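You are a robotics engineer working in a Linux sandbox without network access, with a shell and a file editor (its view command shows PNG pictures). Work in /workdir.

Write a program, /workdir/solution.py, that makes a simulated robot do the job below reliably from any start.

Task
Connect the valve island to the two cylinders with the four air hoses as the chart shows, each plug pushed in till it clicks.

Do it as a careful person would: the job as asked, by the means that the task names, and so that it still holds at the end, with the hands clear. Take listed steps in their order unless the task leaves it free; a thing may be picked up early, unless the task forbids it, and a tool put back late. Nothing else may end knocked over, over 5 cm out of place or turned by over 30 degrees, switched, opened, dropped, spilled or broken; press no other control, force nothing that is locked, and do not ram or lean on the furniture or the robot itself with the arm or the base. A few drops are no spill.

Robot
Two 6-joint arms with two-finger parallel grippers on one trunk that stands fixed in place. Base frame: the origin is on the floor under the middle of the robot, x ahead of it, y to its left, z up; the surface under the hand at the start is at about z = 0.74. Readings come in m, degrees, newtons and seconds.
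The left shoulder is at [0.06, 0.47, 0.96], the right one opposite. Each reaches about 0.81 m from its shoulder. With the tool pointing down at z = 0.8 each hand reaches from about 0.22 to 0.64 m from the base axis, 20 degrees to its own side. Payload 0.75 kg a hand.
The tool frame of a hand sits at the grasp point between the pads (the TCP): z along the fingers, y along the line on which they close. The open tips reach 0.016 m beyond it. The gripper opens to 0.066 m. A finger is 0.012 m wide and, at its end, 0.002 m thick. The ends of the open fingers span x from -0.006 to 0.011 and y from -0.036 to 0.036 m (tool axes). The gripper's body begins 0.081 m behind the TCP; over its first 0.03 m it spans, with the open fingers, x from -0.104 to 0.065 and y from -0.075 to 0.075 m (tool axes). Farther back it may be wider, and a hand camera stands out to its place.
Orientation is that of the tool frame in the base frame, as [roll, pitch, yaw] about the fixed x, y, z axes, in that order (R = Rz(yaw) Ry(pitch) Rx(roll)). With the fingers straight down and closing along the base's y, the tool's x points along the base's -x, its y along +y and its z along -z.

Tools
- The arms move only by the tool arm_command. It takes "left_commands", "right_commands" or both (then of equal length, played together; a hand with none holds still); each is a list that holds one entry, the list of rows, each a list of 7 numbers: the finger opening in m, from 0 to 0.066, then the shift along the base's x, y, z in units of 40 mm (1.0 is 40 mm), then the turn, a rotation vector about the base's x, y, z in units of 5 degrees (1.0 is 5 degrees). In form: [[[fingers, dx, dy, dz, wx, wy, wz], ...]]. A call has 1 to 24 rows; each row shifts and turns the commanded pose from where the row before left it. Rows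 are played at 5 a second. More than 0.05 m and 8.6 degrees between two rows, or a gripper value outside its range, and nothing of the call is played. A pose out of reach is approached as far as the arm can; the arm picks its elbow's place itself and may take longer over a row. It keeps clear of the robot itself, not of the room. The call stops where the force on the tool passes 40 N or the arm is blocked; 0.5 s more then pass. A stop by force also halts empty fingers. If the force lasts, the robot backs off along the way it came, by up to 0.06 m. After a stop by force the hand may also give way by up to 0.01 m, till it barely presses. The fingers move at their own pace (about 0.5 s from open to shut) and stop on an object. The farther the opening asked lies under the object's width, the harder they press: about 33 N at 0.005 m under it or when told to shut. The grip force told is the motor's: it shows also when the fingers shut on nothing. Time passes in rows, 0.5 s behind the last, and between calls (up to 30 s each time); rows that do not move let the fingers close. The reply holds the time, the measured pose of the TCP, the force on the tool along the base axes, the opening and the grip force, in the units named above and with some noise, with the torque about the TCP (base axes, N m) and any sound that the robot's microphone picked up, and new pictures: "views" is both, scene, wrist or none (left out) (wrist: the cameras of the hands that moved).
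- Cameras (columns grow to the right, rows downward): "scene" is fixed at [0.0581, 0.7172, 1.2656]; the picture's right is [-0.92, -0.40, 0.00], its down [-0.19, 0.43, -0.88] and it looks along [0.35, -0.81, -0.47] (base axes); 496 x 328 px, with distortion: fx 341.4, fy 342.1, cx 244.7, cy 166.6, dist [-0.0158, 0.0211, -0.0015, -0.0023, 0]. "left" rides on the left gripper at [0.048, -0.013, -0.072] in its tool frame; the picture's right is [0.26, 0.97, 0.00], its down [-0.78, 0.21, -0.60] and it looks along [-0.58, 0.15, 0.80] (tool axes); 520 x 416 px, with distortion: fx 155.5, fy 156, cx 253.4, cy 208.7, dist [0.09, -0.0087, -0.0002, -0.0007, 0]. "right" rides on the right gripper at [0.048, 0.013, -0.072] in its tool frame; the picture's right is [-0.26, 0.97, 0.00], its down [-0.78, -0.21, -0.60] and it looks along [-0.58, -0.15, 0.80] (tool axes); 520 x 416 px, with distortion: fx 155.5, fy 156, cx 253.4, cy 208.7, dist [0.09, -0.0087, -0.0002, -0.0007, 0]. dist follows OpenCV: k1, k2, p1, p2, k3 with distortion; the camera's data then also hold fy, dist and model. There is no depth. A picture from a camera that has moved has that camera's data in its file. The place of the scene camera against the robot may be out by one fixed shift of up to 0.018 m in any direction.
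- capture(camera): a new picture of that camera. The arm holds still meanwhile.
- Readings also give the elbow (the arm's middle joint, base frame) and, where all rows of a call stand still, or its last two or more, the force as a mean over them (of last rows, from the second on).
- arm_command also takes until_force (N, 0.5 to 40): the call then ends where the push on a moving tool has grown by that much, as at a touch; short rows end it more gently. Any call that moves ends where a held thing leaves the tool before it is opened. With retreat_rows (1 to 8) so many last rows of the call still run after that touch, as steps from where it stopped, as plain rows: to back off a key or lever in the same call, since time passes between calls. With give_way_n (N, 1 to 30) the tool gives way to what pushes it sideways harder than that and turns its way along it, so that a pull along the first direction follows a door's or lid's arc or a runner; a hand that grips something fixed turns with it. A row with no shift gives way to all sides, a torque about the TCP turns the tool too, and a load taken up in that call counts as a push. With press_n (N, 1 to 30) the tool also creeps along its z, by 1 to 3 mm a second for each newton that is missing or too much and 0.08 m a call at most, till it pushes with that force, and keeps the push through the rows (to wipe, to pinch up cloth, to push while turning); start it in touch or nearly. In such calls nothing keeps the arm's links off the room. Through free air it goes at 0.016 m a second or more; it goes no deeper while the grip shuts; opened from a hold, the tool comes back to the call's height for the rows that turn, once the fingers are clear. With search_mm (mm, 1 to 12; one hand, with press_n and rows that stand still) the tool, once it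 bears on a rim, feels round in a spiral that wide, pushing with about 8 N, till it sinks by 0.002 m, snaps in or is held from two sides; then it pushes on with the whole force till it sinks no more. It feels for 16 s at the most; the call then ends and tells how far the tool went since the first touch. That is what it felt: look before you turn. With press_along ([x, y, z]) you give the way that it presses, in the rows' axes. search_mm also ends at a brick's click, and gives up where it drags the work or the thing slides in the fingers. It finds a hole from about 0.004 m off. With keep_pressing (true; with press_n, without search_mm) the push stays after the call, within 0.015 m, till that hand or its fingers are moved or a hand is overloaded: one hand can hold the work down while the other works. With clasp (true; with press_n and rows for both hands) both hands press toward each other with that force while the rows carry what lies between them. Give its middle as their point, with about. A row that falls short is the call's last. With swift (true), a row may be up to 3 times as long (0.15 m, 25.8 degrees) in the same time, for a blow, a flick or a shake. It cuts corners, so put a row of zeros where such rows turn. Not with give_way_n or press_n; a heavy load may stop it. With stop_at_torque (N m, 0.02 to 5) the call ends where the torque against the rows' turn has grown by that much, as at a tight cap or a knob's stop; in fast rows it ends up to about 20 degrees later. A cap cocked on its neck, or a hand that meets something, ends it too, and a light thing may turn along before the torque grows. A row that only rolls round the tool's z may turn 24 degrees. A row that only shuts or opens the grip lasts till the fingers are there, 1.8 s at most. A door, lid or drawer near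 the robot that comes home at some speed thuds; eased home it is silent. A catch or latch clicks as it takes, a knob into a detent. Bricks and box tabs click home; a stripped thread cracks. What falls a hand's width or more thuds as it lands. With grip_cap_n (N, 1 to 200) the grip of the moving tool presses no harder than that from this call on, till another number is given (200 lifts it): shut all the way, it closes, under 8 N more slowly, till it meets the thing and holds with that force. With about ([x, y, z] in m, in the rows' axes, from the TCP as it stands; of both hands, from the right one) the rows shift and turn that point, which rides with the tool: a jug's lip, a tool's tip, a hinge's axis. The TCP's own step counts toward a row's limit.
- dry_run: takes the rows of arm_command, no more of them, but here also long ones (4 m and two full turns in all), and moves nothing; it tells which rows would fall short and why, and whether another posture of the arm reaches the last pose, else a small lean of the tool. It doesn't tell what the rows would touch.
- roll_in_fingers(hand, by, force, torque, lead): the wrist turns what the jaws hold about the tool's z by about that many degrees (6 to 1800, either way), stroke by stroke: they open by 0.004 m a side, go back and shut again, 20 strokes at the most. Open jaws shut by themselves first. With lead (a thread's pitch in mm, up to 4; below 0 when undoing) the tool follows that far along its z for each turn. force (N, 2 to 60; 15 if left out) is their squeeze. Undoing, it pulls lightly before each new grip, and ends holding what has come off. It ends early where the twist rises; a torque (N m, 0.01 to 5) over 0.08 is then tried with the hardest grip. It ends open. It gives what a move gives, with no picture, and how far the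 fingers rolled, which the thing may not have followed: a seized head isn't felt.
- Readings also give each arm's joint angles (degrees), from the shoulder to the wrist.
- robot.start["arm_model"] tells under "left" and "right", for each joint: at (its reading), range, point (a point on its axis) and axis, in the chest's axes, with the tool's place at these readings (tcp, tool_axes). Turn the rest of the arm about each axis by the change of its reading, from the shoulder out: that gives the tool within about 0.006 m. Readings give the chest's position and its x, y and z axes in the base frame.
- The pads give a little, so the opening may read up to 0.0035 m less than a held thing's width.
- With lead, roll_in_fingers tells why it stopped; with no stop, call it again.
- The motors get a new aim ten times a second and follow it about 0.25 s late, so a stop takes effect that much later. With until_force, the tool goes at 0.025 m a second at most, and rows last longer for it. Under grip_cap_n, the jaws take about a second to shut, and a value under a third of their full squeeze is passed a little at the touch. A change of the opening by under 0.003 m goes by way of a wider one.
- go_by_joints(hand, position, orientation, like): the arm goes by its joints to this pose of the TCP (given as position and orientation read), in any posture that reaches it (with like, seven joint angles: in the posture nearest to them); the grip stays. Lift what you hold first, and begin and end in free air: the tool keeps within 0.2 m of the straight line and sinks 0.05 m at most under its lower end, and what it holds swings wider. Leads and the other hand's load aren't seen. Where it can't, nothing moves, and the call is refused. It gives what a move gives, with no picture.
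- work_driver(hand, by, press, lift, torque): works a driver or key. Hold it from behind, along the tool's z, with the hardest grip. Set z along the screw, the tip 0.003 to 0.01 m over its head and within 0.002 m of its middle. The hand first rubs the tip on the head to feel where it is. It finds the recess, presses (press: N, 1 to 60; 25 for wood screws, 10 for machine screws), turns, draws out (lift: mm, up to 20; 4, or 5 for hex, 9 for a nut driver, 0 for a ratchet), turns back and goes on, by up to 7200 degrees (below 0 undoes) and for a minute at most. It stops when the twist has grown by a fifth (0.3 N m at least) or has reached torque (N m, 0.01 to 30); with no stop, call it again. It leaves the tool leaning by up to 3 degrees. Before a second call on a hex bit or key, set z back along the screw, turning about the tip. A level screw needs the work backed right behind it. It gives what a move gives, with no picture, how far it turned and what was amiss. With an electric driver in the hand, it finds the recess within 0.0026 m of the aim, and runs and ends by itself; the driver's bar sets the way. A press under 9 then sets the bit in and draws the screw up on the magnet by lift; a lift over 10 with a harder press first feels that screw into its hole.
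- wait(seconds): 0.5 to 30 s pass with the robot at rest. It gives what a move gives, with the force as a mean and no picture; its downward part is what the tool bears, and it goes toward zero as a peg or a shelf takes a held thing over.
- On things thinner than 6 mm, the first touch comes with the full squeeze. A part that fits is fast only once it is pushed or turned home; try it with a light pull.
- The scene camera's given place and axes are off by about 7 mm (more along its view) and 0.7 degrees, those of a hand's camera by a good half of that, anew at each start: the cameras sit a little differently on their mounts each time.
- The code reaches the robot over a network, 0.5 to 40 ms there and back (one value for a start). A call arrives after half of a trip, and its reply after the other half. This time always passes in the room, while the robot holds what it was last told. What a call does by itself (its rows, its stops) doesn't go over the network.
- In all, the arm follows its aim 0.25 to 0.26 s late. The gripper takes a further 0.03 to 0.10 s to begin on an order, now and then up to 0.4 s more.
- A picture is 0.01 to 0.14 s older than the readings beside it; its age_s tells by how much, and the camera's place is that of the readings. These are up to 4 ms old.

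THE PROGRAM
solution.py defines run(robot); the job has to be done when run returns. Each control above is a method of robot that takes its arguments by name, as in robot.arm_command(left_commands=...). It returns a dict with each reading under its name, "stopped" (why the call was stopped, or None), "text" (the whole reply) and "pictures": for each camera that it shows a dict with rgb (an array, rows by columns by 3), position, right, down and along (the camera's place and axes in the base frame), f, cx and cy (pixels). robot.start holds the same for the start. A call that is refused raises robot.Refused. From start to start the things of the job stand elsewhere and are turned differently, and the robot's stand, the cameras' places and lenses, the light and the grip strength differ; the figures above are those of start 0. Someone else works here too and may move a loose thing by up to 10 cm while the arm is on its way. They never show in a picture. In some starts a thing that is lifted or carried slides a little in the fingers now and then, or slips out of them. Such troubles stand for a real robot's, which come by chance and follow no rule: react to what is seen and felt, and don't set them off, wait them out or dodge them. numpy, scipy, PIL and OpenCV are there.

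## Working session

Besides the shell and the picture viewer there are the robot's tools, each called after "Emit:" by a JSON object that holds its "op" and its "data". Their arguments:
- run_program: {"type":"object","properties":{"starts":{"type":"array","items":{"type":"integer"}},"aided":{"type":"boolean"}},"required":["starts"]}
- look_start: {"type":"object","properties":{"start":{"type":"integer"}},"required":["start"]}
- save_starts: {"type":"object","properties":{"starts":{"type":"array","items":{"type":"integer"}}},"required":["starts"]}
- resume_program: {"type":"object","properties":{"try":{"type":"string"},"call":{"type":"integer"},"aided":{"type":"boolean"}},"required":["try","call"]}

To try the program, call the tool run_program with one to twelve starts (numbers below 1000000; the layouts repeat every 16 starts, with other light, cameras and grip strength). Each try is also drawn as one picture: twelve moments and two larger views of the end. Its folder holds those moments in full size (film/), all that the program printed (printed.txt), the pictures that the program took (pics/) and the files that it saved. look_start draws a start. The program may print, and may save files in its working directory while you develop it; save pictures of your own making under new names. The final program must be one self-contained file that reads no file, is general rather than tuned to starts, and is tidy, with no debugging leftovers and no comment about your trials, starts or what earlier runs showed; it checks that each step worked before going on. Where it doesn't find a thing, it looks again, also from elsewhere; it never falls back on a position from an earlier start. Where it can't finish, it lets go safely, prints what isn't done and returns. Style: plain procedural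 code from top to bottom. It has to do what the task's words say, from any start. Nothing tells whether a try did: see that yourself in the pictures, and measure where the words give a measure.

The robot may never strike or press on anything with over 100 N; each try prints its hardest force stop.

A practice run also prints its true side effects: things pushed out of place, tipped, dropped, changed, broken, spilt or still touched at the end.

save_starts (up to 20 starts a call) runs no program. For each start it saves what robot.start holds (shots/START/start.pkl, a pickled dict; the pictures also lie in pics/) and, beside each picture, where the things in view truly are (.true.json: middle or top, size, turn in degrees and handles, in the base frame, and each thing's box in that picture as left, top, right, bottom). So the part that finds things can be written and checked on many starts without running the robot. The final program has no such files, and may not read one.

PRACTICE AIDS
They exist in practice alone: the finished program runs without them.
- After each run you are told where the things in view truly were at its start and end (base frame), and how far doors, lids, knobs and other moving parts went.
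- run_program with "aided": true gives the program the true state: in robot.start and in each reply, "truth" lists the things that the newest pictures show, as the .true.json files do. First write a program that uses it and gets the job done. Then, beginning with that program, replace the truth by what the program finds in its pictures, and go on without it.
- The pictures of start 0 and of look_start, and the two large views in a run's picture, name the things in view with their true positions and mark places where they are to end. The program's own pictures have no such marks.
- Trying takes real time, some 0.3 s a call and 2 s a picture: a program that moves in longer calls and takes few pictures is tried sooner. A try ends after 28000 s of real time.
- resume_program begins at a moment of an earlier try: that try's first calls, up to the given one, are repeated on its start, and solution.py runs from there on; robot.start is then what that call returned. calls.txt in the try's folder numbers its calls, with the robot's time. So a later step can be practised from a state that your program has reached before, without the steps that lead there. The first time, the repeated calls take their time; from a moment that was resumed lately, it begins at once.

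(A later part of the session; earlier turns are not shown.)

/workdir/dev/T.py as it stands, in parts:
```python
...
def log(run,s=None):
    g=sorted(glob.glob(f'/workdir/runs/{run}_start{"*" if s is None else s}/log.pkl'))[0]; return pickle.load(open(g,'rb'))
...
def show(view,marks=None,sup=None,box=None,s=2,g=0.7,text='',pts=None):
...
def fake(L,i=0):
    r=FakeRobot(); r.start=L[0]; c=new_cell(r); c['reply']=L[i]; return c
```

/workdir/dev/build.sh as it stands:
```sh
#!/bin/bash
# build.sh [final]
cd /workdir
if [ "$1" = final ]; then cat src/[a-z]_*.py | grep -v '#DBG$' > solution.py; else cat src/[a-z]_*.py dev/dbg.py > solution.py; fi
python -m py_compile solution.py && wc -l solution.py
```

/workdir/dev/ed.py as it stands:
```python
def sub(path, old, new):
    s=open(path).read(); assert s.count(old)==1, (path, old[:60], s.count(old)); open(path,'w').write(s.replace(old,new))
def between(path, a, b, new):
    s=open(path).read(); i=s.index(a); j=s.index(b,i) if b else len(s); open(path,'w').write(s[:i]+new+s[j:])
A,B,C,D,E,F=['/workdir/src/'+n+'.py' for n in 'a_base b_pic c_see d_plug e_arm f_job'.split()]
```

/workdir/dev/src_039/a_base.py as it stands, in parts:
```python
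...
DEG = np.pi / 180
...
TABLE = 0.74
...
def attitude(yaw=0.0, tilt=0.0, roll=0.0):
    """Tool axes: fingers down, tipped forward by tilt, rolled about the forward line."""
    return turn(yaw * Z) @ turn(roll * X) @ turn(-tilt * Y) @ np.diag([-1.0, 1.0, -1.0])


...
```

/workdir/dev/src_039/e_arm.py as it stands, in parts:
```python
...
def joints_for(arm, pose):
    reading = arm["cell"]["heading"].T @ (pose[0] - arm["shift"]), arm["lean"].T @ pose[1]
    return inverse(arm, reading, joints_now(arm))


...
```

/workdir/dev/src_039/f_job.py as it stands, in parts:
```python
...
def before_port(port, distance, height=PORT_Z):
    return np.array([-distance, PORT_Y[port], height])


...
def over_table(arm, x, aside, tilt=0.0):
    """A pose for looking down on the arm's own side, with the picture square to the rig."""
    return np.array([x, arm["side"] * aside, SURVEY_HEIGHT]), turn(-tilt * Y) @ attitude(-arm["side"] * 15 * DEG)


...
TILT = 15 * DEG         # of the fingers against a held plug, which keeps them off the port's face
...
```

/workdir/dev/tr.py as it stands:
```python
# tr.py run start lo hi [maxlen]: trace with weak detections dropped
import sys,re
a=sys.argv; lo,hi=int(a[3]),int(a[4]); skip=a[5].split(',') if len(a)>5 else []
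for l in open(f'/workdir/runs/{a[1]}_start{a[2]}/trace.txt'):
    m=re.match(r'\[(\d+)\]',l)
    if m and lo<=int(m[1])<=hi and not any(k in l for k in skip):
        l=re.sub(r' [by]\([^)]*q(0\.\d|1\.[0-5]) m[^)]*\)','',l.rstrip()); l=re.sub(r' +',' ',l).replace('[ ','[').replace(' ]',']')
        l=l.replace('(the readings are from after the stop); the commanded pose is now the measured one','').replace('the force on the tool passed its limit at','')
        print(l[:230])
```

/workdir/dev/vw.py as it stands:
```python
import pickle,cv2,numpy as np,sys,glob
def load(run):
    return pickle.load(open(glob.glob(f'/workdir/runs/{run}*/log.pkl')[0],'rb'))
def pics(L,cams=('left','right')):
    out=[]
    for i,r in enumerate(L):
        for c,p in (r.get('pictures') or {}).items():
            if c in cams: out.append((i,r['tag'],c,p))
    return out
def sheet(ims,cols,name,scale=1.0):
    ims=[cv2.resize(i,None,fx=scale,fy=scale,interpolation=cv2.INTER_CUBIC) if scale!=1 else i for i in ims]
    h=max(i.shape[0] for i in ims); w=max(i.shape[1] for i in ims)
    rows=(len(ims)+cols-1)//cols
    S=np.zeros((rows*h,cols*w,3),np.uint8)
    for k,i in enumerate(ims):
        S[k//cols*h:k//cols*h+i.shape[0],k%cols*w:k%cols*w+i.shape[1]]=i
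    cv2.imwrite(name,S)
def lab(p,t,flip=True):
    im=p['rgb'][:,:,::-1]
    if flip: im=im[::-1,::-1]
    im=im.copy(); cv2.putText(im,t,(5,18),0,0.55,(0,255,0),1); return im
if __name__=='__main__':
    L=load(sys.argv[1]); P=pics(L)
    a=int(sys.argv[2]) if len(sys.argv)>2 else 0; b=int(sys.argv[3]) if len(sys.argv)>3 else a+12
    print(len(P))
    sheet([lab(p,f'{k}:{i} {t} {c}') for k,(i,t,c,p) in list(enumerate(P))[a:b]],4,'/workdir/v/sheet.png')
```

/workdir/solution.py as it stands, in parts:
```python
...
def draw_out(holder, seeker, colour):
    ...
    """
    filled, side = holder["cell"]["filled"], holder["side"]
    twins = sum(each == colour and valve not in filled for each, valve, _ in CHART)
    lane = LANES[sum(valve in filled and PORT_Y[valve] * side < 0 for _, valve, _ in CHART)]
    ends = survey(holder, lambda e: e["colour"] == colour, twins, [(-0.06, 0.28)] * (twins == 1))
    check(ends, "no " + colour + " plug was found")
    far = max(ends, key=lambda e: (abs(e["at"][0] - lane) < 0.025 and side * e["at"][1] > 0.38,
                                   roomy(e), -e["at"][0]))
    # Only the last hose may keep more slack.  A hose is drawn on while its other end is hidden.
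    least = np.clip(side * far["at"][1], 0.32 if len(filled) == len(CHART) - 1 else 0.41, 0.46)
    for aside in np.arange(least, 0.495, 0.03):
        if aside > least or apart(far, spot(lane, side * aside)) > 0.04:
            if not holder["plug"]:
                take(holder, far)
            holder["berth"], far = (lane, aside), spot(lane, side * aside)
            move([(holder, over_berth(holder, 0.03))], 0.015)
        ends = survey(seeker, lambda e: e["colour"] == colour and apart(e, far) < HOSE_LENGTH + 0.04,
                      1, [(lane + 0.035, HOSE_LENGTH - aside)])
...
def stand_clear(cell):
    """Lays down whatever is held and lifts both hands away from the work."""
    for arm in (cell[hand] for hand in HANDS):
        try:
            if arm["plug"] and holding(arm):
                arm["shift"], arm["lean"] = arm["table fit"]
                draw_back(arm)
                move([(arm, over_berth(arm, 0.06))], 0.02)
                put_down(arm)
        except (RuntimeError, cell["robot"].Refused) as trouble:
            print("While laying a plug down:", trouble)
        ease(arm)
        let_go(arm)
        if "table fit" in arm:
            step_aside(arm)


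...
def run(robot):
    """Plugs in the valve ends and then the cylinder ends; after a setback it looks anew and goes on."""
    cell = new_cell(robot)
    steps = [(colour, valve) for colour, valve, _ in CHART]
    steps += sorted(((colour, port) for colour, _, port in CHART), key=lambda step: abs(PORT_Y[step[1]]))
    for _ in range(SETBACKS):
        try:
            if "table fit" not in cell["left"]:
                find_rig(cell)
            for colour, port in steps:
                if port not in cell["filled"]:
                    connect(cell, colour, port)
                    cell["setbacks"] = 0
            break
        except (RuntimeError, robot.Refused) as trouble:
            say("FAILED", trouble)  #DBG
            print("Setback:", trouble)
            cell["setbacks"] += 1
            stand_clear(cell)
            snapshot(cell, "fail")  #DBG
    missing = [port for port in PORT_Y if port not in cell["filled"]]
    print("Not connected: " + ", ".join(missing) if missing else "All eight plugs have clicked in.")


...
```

View /workdir/v/b.png

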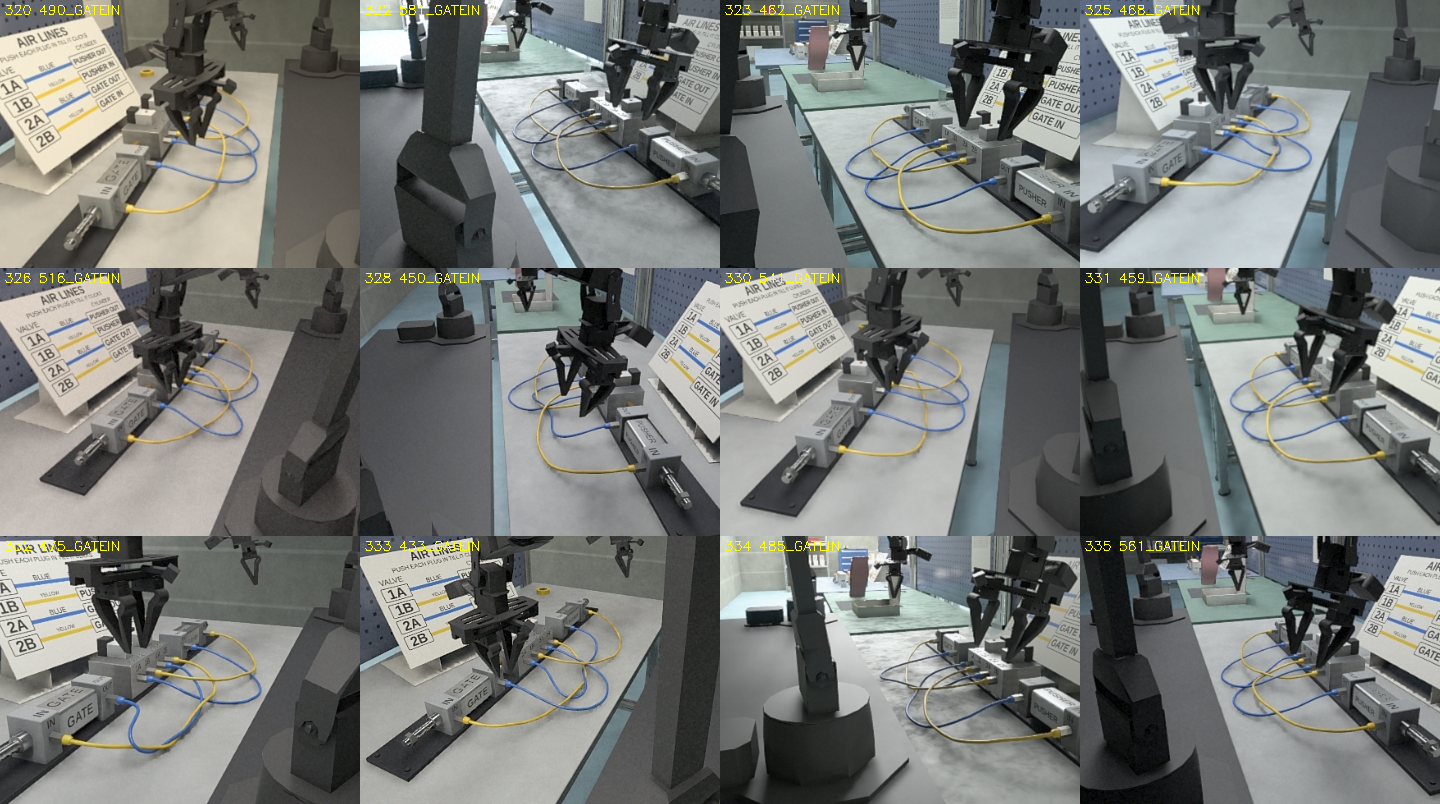

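```bash
cd /workdir; python dev/tr.py 039 325 268 290 zzz; grep -h -B1 "sat badly" runs/039_*/trace.txt | grep held | cut -c1-170; python dev/tr.py 039 322 400 412 zzz; cat > /tmp/r.py <<'EOF'
import sys; sys.path.insert(0,'/workdir/dev')
from T import *
L=log('039',334); c=fake(L,0)
for x in (0.415,0.465,0.515,0.565):
  for y in (-0.15,-0.10,-0.05,0):
    arm=c['left']; arm['shift']=-np.array([x,y,TABLE]); out=[]
    for port in ('1B','1A','GATE OUT','GATE IN'):
        for roll in np.arange(0,36,5)*DEG:
            axes=attitude(0,TILT,-roll); q=joints_for(arm,(before_port(port,0.012)-0.006*axes[:,2],axes))
            if q[2]>50*DEG: break
        out.append((round(roll/DEG),round(q[2]/DEG)))
    q=joints_for(arm,over_table(arm,-0.09,0.15))
    print(x,y,out,round(q[2]/DEG))
EOF
python /tmp/r.py; python - <<'EOF'
import json,glob
for s in range(100,116):
    f=glob.glob(f'/workdir/shots/{s}/pics/*scene*.true.json')
    if f:
        t=json.load(open(f[0])); t=t if isinstance(t,list) else t.get('things',t)
        print(s%16,[(e['name'],e.get('centre') or e.get('middle')) for e in t if 'hose' not in e['name']])
EOF
```

```text
[268] left sees b(-185 374 7.9 y73 q2.3 m0.4) y(-141 358 7.8 y99 q2.3 m0.5)
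[269] rig [-1.2 1.6 -4.7] [0.9 -0.4 0.1] edge 0.948 ring 0.986 all 166
[270] left sees b(-188 386 8.0 y77 q2.3 m0.5) y(-142 369 7.8 y98 q2.3 m0.3)
[270] left take blue [-188.1 386.9 8.] 77.5 lean 0 room [30. 30.] berth -0.1 0.387
[271] left sees b(-187 386 11.4 y78 q2.5 m0.6) y(-144 370 14.0 y101 q2.7 m0.7)
[273] lower [1.6 -0.1 12.7] F[-2 0 5]
[274] lower [1.8 -0.3 9.7] F[-2 0 4]
[275] lower [2.6 -0.6 7.5] F[2 0 3]
[276] lower [0.9 -0.2 5.] F[2 0 4]
[277] lower [0.8 -0.1 2.7] F[0 0 13]
[278] lower [1.2 0. 2.5] F[-4 0 28]
[279] down [0.7 -0.1 2.8] F[-4 -1 1] seen z 11.4 dip 11
[280] stopped: stopped in row 1 (left hand):  40 N 
[281] grasped [-1. -0. 9.3] off [-2.5 0.9 2.8] 0.0146
[284] left held [-1.2 0.3 8.1] tilt 4.2 yaw 1.2 roll 28 boot 0.89 metal 0.72 tip 1.63 w 14.6 reach 6.9
[284] FAILED the plug sat badly in the fingers
[289] lower [1.2 -0.1 12.4] F[-3 1 3]
[290] lower [1.9 -0.2 9.2] F[-3 0 3]
[381] right held [-0.7  0.   6.9] tilt 6.4 yaw -1.2 roll 29 boot 0.87 metal 0.63 tip 0.90 w 14.6 reach 7.95
[436] right held [-0.7 -0.   8.3] tilt 5.1 yaw -1.2 roll 28 boot 0.85 metal 0.67 tip 1.18 w 14.8 reach 7.15
[284] left held [-1.2  0.3  8.1] tilt 4.2 yaw 1.2 roll 28 boot 0.89 metal 0.72 tip 1.63 w 14.6 reach 6.9
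[308] left held [-0.6  0.4 14.2] tilt 6.2 yaw 0.6 roll 4 boot 0.83 metal 0.66 tip 1.67 w 16.5 reach 8.49
[229] right held [-3.  -0.2 15. ] tilt 15.7 yaw 0.4 roll 31 boot 0.92 metal 0.86 tip 1.70 w 14.5 reach 19.5
[139] right held [-2.9 -0.3  4.7] tilt 4.4 yaw 0.4 roll 31 boot 0.90 metal 0.77 tip 1.69 w 14.3 reach 8.49
[201] right held [ 0.  -0.1 14.7] tilt 22.7 yaw -0.5 roll 30 boot 0.97 metal 0.78 tip 1.00 w 14.4 reach 19.7
[465] right held [-2.  -0.2 16. ] tilt 9.6 yaw 0.0 roll 27 boot 0.91 metal 0.70 tip 1.34 w 14.7 reach 13.3
[404] left sees y(-126 368 7.7 y71 q2.3 m0.7)
[405] right sees b(-127 -424 7.7 y-92 q2.0 m0.3) y(-205 -356 7.6 y-59 q2.0 m0.4) y(1 -50 7.7 y4 q2.0 m0.3) y(74 -121 10.2 y-69 q1.6 m0.3)
[405] edge 0 []
[407] right sees b(-131 -426 7.6 y-89 q2.2 m0.5) y(-213 -359 7.6 y-69 q2.1 m0.4)
[408] right sees b(-128 -425 7.7 y-93 q2.1 m0.3) y(-208 -358 7.6 y-68 q2.1 m0.3) y(101 -78 7.5 y9 q1.6 m0.4)
[409] right sees b(-130 -428 8.0 y-92 q2.2 m0.3) b(-46 -6 7.8 y-153 q1.8 m0.1) y(-36 -25 7.6 y104 q1.7 m0.3)
[410] rig [6.8 3.6 1.] [-0.2 -0.2 -0.8] edge 0.944 ring 0.983 all 143
[411] right sees b(-126 -426 7.7 y-79 q1.9 m0.1)
[411] FAILED a plug was no longer where it had been seen
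0.415 -0.15 [(35, 56), (20, 53), (0, 70), (0, 106)] 50
0.415 -0.1 [(20, 57), (5, 53), (0, 84), (0, 114)] 69
0.415 -0.05 [(5, 57), (0, 66), (0, 96), (0, 121)] 82
0.415 0 [(0, 69), (0, 81), (0, 106), (0, 127)] 93
0.465 -0.15 [(35, 39), (30, 52), (0, 58), (0, 96)] 31
0.465 -0.1 [(30, 56), (15, 53), (0, 74), (0, 104)] 57
0.465 -0.05 [(15, 57), (0, 52), (0, 86), (0, 111)] 72
0.465 0 [(0, 56), (0, 70), (0, 96), (0, 116)] 84
0.515 -0.15 [(35, 5), (35, 39), (10, 55), (0, 84)] 7
0.515 -0.1 [(35, 45), (30, 55), (0, 60), (0, 93)] 39
0.515 -0.05 [(25, 53), (15, 56), (0, 74), (0, 100)] 59
0.515 0 [(10, 53), (0, 55), (0, 84), (0, 105)] 73
0.565 -0.15 [(35, 21), (35, 5), (25, 53), (0, 70)] 7
0.565 -0.1 [(35, 7), (35, 39), (10, 53), (0, 79)] 7
0.565 -0.05 [(35, 44), (30, 54), (0, 58), (0, 87)] 40
0.565 0 [(25, 52), (15, 54), (0, 70), (0, 92)] 57
4 [('air line chart', [0.727, -0.099, 0.898])]
5 []
6 [('air line chart', [0.726, 0.107, 0.898])]
7 []
8 []
9 []
10 []
11 []
12 [('air line chart', [0.732, -0.046, 0.898])]
13 []
14 [('air line chart', [0.72, -0.071, 0.898])]
15 []
0 [('air line chart', [0.726, 0.056, 0.898])]
1 []
2 []
3 [('air line chart', [0.782, 0.099, 0.898])]
```

```bash
cd /workdir; cat > /tmp/e7.py <<'EOF'
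exec(open('/workdir/dev/ed.py').read())
sub(F,'        except (RuntimeError, robot.Refused) as trouble:\n            say','        except (RuntimeError, ValueError, robot.Refused) as trouble:\n            say')
sub(F,'except (RuntimeError, cell["robot"].Refused)','except (RuntimeError, ValueError, cell["robot"].Refused)')
sub(F,'''    # Only the last hose may keep more slack.  A hose is drawn on while its other end is hidden.
''','''    # The last hose may keep more slack.  Each is drawn farther as long as its other end does not show.
''')
EOF
python /tmp/e7.py; dev/build.sh final; cp -r src dev/src_040; cp solution.py dev/final_040.py; grep -n -i -E "dbg|say\(|mark\(|snapshot|record|LOG|open\(|pickle|truth|start [0-9]|trial|debug" solution.py; sed -n 741,1100p solution.py
```

```text
1347 solution.py
193:        def misses(trial):
194:            return ((project(view, outline(trial)[:, :3]) - found) * normal).sum(1)
361:    trials = lattice(np.arange(-1, 1.001, 0.02) * (0.7 * slack + 0.15 * np.hypot(place[0], place[2])),
363:    turns = Rotation.from_rotvec(trials[:, 1:] * Z).as_matrix() @ axes
364:    moved = (EDGE_MARKS[::2, :3] - place - trials[:, :1, None] * X) @ turns
371:    start = (place + trials[best, 0] * X, turns[best])
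# ---------------------------------------------------------------- finding the rig and the hoses

SURVEY_HEIGHT = 0.21
SURVEY_SPOTS = [(-0.17, 0.27), (-0.06, 0.28), (-0.09, 0.15), (-0.17, 0.15), (-0.08, 0.42), (-0.17, 0.42)]


def find_rig(cell):
    """Sets each arm's frame to the rig's, and finds where the cameras sit on the hands."""
    arms = [cell[hand] for hand in HANDS]
    views = {arm["hand"]: [hand_view(arm)] for arm in arms}
    marks, found = np.vstack([rig_marks(PORT_Y), TOP_MARKS]), {}
    for x, y, tilt in ((-0.17, 0.17, 30), (-0.20, 0.13, 25), (-0.15, 0.22, 30), (-0.22, 0.20, 35)):
        move([(arm, (np.array([x, arm["side"] * y, 0.19]), attitude(0, tilt * DEG))) for arm in arms], look=True)
        for arm in arms:
            views[arm["hand"]].append(hand_view(arm))
            arm["eye"], fingers = locate_camera(views[arm["hand"]])
            pose, support = search_rig(clear_view(arm), marks, pose_now(arm), 0.16)
            edge, rings = share(support[:len(EDGE_MARKS)]), np.nansum(support[marks[:, 9] == RING]) / 16
            if fingers > 0.75 and edge > 0.9 and rings > 0.6:
                found[arm["hand"]] = pose, read_pose(cell["reply"], arm["hand"])
        if len(found) == 2:
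            seen, read = (found["left"][k][0] - found["right"][k][0] for k in (0, 1))
            if abs(np.linalg.norm(seen) - np.linalg.norm(read)) < 0.025:
                cell["heading"] = turn(wrap(np.arctan2(seen[1], seen[0]) - np.arctan2(read[1], read[0])) * Z)
                for arm in arms:
                    pose, reading = found[arm["hand"]]
                    arm["table fit"] = pose[0] - cell["heading"] @ reading[0], pose[1] @ reading[1].T
                return
    check(False, "the valve island was not found")


def spot(x, y):
    return {"at": np.array([x, y, HEX_FLAT]), "dip": 0.0}


def apart(one, other):
    return np.linalg.norm((one["at"] - other["at"])[:2])


def coloured_ground(view, pose, colours):
    """Points of the table, in the rig's frame, that a hose covers in this picture."""
    rows, columns = np.nonzero(np.max([view[each] for each in colours], axis=0) > 0.14)
    if not len(rows):
        return np.zeros((0, 3))
    lines = sight_lines(view, np.c_[columns, rows]) @ pose[1].T
    lines = lines[lines[:, 2] < -0.45]
    eye = pose[0] + pose[1] @ view["eye"]
    points = eye + lines * (0.004 - eye[2]) / lines[:, 2:]
    return points[points[:, 0] < PLATE_FRONT]


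def surroundings(end, ends, hoses):
    """Points of the plugs and hoses around a plug, without its own."""
    body = lattice(np.arange(-0.014, 0.011, 0.004), [-HEX_CORNER, 0, HEX_CORNER], [HEX_FLAT])
    points = np.vstack([hoses] + [e["at"] + body @ turn(e["yaw"] * Z).T for e in ends if e is not end])
    return points[np.abs((points - end["at"]) @ turn(end["yaw"] * Z)[:, 1]) > 0.0085]


def room(end):
    """The free width beside a plug's axis where the fingers go, to its left and to its right."""
    along, across, _ = ((end["around"] - end["at"]) @ turn(end["yaw"] * Z)).T
    across = across[(along < 0.005) & (along > -0.004 - end["around"][:, 2])]
    return np.array([min([0.03, *(k * across)[k * across > 0]]) for k in (1, -1)])


def roomy(end):
    return room(end).min() > 0.012


def clear_berth(arm, end):
    """A free spot near a plug to lay it down on, as its x and its distance to the arm's side."""
    aside = max(arm["side"] * end["at"][1], 0.15)
    taken = end["around"][np.abs(arm["side"] * end["around"][:, 1] - aside) < 0.025, 0]
    return max(np.arange(-0.15, -0.055, 0.01),
               key=lambda x: min([0.03, *np.abs(taken - x)]) - 0.05 * abs(x - end["at"][0])), aside


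def before_port(port, distance, height=PORT_Z):
    return np.array([-distance, PORT_Y[port], height])


def plugged_in(end, eye, ports):
    """Whether what looks like a plug on the table is one that sits in a port."""
    line = unit(boot_of(end) - eye)
    return any(np.linalg.norm(np.cross(line, before_port(port, 0.026) - eye)) < 0.018 for port in ports)


def loose_ends(arm, span):
    """The plugs that lie on the table in the arm's picture."""
    view, (place, axes) = clear_view(arm), pose_now(arm)
    ends = [end for each in COLOUR_KIND for end in find_ends(view, place, axes, each, span)]
    ends = [e for e in ends if e["quality"] > (1.7 if e["metal"] > 0.2 else 1.95)
            and TABLE_EDGE - 0.03 < e["at"][0] < -max(TIP * np.cos(e["yaw"]), 0)
            and not plugged_in(e, place + axes @ view["eye"], arm["cell"]["filled"])]
    hoses = coloured_ground(view, (place, axes), COLOUR_KIND)
    for end in ends:
        end["around"] = surroundings(end, ends, hoses)
    return ends


def over_table(arm, x, aside, tilt=0.0):
    """A pose for looking down on the arm's own side, with the picture square to the rig."""
    return np.array([x, arm["side"] * aside, SURVEY_HEIGHT]), turn(-tilt * Y) @ attitude(-arm["side"] * 15 * DEG)


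def look_down(arm, x, aside, tilt=0.0):
    """The plugs on the arm's own side, as seen from over this spot."""
    arm["shift"], arm["lean"] = arm["table fit"]
    arm["grip"] = WIDE
    move([(arm, over_table(arm, x, aside, tilt))], look=True)
    return [e for e in loose_ends(arm, 0.3) if arm["side"] * (e["at"][1] + 0.12 * np.sin(e["yaw"])) > 0]


def survey(arm, wanted, count=1, likely=()):
    """Looks down from spot after spot till so many wanted plugs have shown clearly."""
    ends = []
    for x, aside in np.roll([*likely, *SURVEY_SPOTS], -arm["cell"]["setbacks"], axis=0):
        ends = distinct(ends + [e for e in look_down(arm, x, aside) if wanted(e)], 0.015)
        if sum(e["quality"] > 2.1 for e in ends) >= count:
            return [e for e in ends if e["quality"] > 2.1]
    return ends[:count]


# ---------------------------------------------------------------- picking a plug up and laying it down

TILT = 15 * DEG         # of the fingers against a held plug, which keeps them off the port's face
CARRY_HEIGHT = 0.075
LOOK_BACK = -12 * DEG   # brings the table's edge into the picture
LANES = (-0.175, -0.135)  # where plugs are laid down, well away from the table's edge and the rig


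def raised(pose, height):
    """A pose higher up, from which what was between the fingers still shows between them."""
    across = pose[1][:, 1]
    return pose[0] + height * (Z - across[2] * across) / (1 - across[2] ** 2), pose[1]


def grasp_pose(arm, end, lean, opening=0.03, offset=(0, 0, 0)):
    """The pose with the finger ends on the table beside a plug, and the wrist leaning back by lean."""
    tilt = TILT - end["dip"] * (abs(end["yaw"]) > 70 * DEG)
    for yaw in end["yaw"] - arm["side"] * np.arange(0, 60, 3) * DEG:
        axes = attitude(yaw, tilt + lean * max(np.cos(yaw), 0), -lean * np.sin(yaw))
        corners = lattice([-0.005, 0.005], [-opening / 2 - 0.001, opening / 2 + 0.001], [0]) @ axes.T
        depth = (HEX_FLAT + corners[:, 2].min()) / -axes[2, 2]
        place = end["at"] + turn(end["yaw"] * Z) @ offset + axes @ [-FINGER_X, 0, depth - FINGER_END]
        if abs(joints_for(arm, (place, axes))[5]) < 163 * DEG:
            break
    return place, axes


def choose_lean(arm, end):
    """The least lean that keeps the hand clear of the rig or, near the robot, within the arm's reach."""
    from_rig = 23 * DEG - np.arctan((-end["at"][0] - 0.022) / 0.08)
    if from_rig > 0:
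        return min(from_rig, 30 * DEG)
    for spare, most in ((0.012, 24), (0.004, 32)):
        for lean in -np.arange(0, most + 1, 4) * DEG:
            place, axes = grasp_pose(arm, end, lean)
            if in_reach(arm, (place - [spare, 0, 0.01], axes)):
                return lean
    return lean


def sight_end(arm, end, span, within):
    """The same plug in a new picture."""
    ends = [e for e in loose_ends(arm, span) if e["colour"] == end["colour"] and apart(e, end) < within]
    check(ends, "a plug was no longer where it had been seen")
    return min(ends, key=lambda e: apart(e, end))


def lower(arm, pose):
    """Creeps down toward the pose till the fingers are felt to stand on the table."""
    move([(arm, raised(pose, 0.017))], 0.02)
    stalls = 0
    for _ in range(14):
        left = pose[0] - pose_now(arm)[0]
        step = np.clip(-0.3 * left[2], 0.003, 0.005)
        done = creep(arm, np.r_[left[:2], -step], Z)
        stalls = stalls + 1 if (pose[0] - pose_now(arm)[0] - left)[2] < 0.45 * step else 0
        load = arm["cell"]["reply"][arm["hand"] + "_contact_force"][2]
        if not done or left[2] > 0.008 or stalls and load > max(7, (16 if left[2] > -0.011 else 22) - 4 * stalls):
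            break
    ease(arm)


def hover(arm, end):
    """Brings the hand over a plug, with the camera over the hose, and follows the plug if it was moved."""
    arm["grip"] = 0.045
    for _ in range(3):
        expected = end
        move([(arm, raised(grasp_pose(arm, end, choose_lean(arm, end)), 0.09))], look=True)
        end = sight_end(arm, end, 0.18, 0.13)
        if apart(end, expected) < 0.02:
            break
    arm["berth"] = clear_berth(arm, end)
    return end


def grasp(arm, end, opening, offset):
    """Closes the fingers on a plug, at an offset from its middle, and lifts it."""
    lean, arm["grip"] = choose_lean(arm, end), 0.028
    move([(arm, raised(grasp_pose(arm, end, lean, opening), 0.03))], 0.02, look=True)
    end = sight_end(arm, end, 0.07, 0.015)
    pose, arm["grip"] = grasp_pose(arm, end, lean, opening, offset), opening
    lower(arm, pose)
    set_grip(arm, 0.0)
    place, axes = pose_now(arm)
    middle = axes.T @ (end["at"] - np.r_[place[:2], pose[0][2] + 0.0005]) * [1, 0, 1]
    heading = unit(axes.T @ turn(end["yaw"] * Z) @ turn(end["dip"] * Y) @ X * [1, 0, 1])
    arm["plug"] = {"colour": end["colour"], "pose": (middle, upright(heading))}
    arm["thinnest"] = 0.002 if offset[0] > HEX_FRONT else 0.010
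    check(holding(arm), "the fingers missed the plug")
    move([(arm, raised(pose, 0.03))], 0.012)


def take(arm, end):
    """Picks a plug up by its hexagon.  One that is hemmed in is first drawn clear by its nipple."""
    end = hover(arm, end)
    if not roomy(end):
        grasp(arm, end, 0.012, [0.023, 0, 0])
        put_down(arm)
        x, aside = arm["berth"]
        end = hover(arm, dict(spot(x, arm["side"] * aside), colour=end["colour"], yaw=arm["side"] * 90 * DEG))
    inner = np.clip(room(end) - 0.003, 0.011, 0.014)
    grasp(arm, end, float(inner.sum()), [-0.004, (inner[0] - inner[1]) / 2, 0])


def upright(heading):
    """The frame of a plug between the fingers that points this way."""
    return np.c_[heading, Y, np.cross(heading, Y)]


def plug_pose(arm, tip, yaw=0.0, roll=0.0, dip=0.0):
    """The tool's pose that puts the held plug's tip at this point, with the nose down by dip."""
    middle, frame = arm["plug"]["pose"]
    axes = attitude(yaw, TILT, roll)
    for _ in range(3):
        axes = turn(np.cross(axes @ frame[:, 0], turn(yaw * Z) @ turn(dip * Y) @ X)) @ axes
    return tip - axes @ (middle + TIP * frame[:, 0]), axes


def over_berth(arm, height):
    """The pose with the held plug so high over the place where it is to lie, pointing outward."""
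    x, aside = arm["berth"]
    return plug_pose(arm, np.array([x, arm["side"] * (aside + TIP), HEX_CORNER + height]), arm["side"] * 90 * DEG)


def draw_back(arm):
    """Lifts the tool over the plugs and ports around it, and away from the rig."""
    place, axes = pose_now(arm)
    move([(arm, (np.array([min(place[0], -0.07), place[1], max(place[2], CARRY_HEIGHT)]), axes))], 0.02)


def let_go(arm):
    """Opens a little and draws the fingers off upward and back."""
    arm["plug"] = None
    set_grip(arm, max(0.026, min(arm["grip"], grip_width(arm))))
    place, axes = pose_now(arm)
    if place[2] < 0.1:
        move([(arm, (place - 0.03 * axes[:, 2], axes))], 0.01, push=0)
        move([(arm, (np.array([np.clip(place[0], -0.17, -0.08), place[1], 0.14]), axes))], push=0)


def put_down(arm):
    while arm["berth"][1] < 0.25 and not in_reach(arm, over_berth(arm, -0.015)):
        arm["berth"] = np.add(arm["berth"], [0, 0.02])
    move([(arm, over_berth(arm, 0.03))], 0.015)
    lower(arm, over_berth(arm, 0))
    let_go(arm)


def bring_forward(arm):
    """Lays plugs that lie near the table's edge farther in, before a hose can drag them over it."""
    cell = arm["cell"]
    drawn = any(PORT_Y[valve] * arm["side"] < 0 and valve in cell["filled"] for _, valve, _ in CHART)
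    for end in look_down(arm, -0.15, 0.33, LOOK_BACK):
        if end["quality"] > 1.8 and end["at"][0] < TABLE_EDGE + 0.05:
            take(arm, end)
            if drawn and arm["berth"][1] > 0.28:
                arm["berth"] = LANES[0], 0.42
            put_down(arm)


def hose_points(arm, colour):
    points = coloured_ground(clear_view(arm), pose_now(arm), [colour])
    check(len(points), "no " + colour + " hose was in sight")
    return points


def stretch(points, near):
    """The stretch of hose nearest to a place, described like a plug that lies there and points inward."""
    nearest = points[np.linalg.norm(points - near, axis=1).argmin()]
    points = points[np.linalg.norm(points - nearest, axis=1) < 0.02]
    axis = np.linalg.svd(points - points.mean(0), full_matrices=False)[2][0]
    return dict(spot(*points.mean(0)[:2]), yaw=0.5 * wrap(2 * np.arctan2(axis[1], axis[0])))


def haul_in(arm, colour):
    """If the loose end of a hose hangs over the table's edge on the arm's side, lays it back on the table."""
    side = arm["side"]
    valve, port = next(line[1:] for line in CHART if line[0] == colour and side * PORT_Y[line[2]] > 0)
    if port in arm["cell"]["filled"]:
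        return
    look_down(arm, -0.17, 0.22, LOOK_BACK)
    points = coloured_ground(clear_view(arm), pose_now(arm), [colour])
    at_edge = points[(np.abs(points[:, 0] - TABLE_EDGE) < 0.005) & (side * points[:, 1] > 0.08)]
    parts = [part for part in (stretch(points, point) for point in at_edge) if abs(part["yaw"]) < 60 * DEG]
    if not parts:
        return
    part = stretch(points, parts[0]["at"] + 0.045 * turn(parts[0]["yaw"] * Z) @ X)
    lean, arm["grip"] = choose_lean(arm, part), 0.034
    for height in (0.09, 0.04):
        move([(arm, raised(grasp_pose(arm, part, lean), height))], look=True)
        part = stretch(hose_points(arm, colour), part["at"])
    lower(arm, grasp_pose(arm, part, lean, arm["grip"]))
    arm["thinnest"] = 0.002
    set_grip(arm, 0.0)
    check(holding(arm), "the fingers missed the hose")
    # The grip swings up and round the valve port, nearer to it than before, so nothing is pulled tight.
    anchor = before_port(valve, 0.035)
    radius = 0.88 * np.linalg.norm(part["at"] - anchor)
    high = anchor + min(radius, 0.23) * np.array([-0.35, side * 0.3, 0.88])
    low = anchor + np.array([-min(0.45 * radius, 0.12), side * 0.89 * radius, -0.018])
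    move([(arm, (high, attitude(-side * 45 * DEG)))], 0.015)
    move([(arm, (low, attitude(-side * 90 * DEG)))], 0.015)
    let_go(arm)


def draw_out(holder, seeker, colour):
    """Draws a hose aside by one end and lays that down; returns its other end, now near the middle.

    Of the two hoses of a colour the rear one is taken first.  When the other's turn comes,
    the first one's loose end lies more than a hose's length from the end in the hand.
    """
    filled, side = holder["cell"]["filled"], holder["side"]
    twins = sum(each == colour and valve not in filled for each, valve, _ in CHART)
    lane = LANES[sum(valve in filled and PORT_Y[valve] * side < 0 for _, valve, _ in CHART)]
    ends = survey(holder, lambda e: e["colour"] == colour, twins, [(-0.06, 0.28)] * (twins == 1))
    check(ends, "no " + colour + " plug was found")
    far = max(ends, key=lambda e: (abs(e["at"][0] - lane) < 0.025 and side * e["at"][1] > 0.38,
                                   roomy(e), -e["at"][0]))
    # The last hose may keep more slack.  Each is drawn farther as long as its other end does not show.
    least = np.clip(side * far["at"][1], 0.32 if len(filled) == len(CHART) - 1 else 0.41, 0.46)
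    for aside in np.arange(least, 0.495, 0.03):
        if aside > least or apart(far, spot(lane, side * aside)) > 0.04:
            if not holder["plug"]:
                take(holder, far)
            holder["berth"], far = (lane, aside), spot(lane, side * aside)
            move([(holder, over_berth(holder, 0.03))], 0.015)
        ends = survey(seeker, lambda e: e["colour"] == colour and apart(e, far) < HOSE_LENGTH + 0.04,
                      1, [(lane + 0.035, HOSE_LENGTH - aside)])
        ends.sort(key=lambda e: abs(apart(e, far) - HOSE_LENGTH))
        if ends:
            break
    if holder["plug"]:
        put_down(holder)
    check(ends, "the other end of a " + colour + " hose was not found")
    return ends[0]
```

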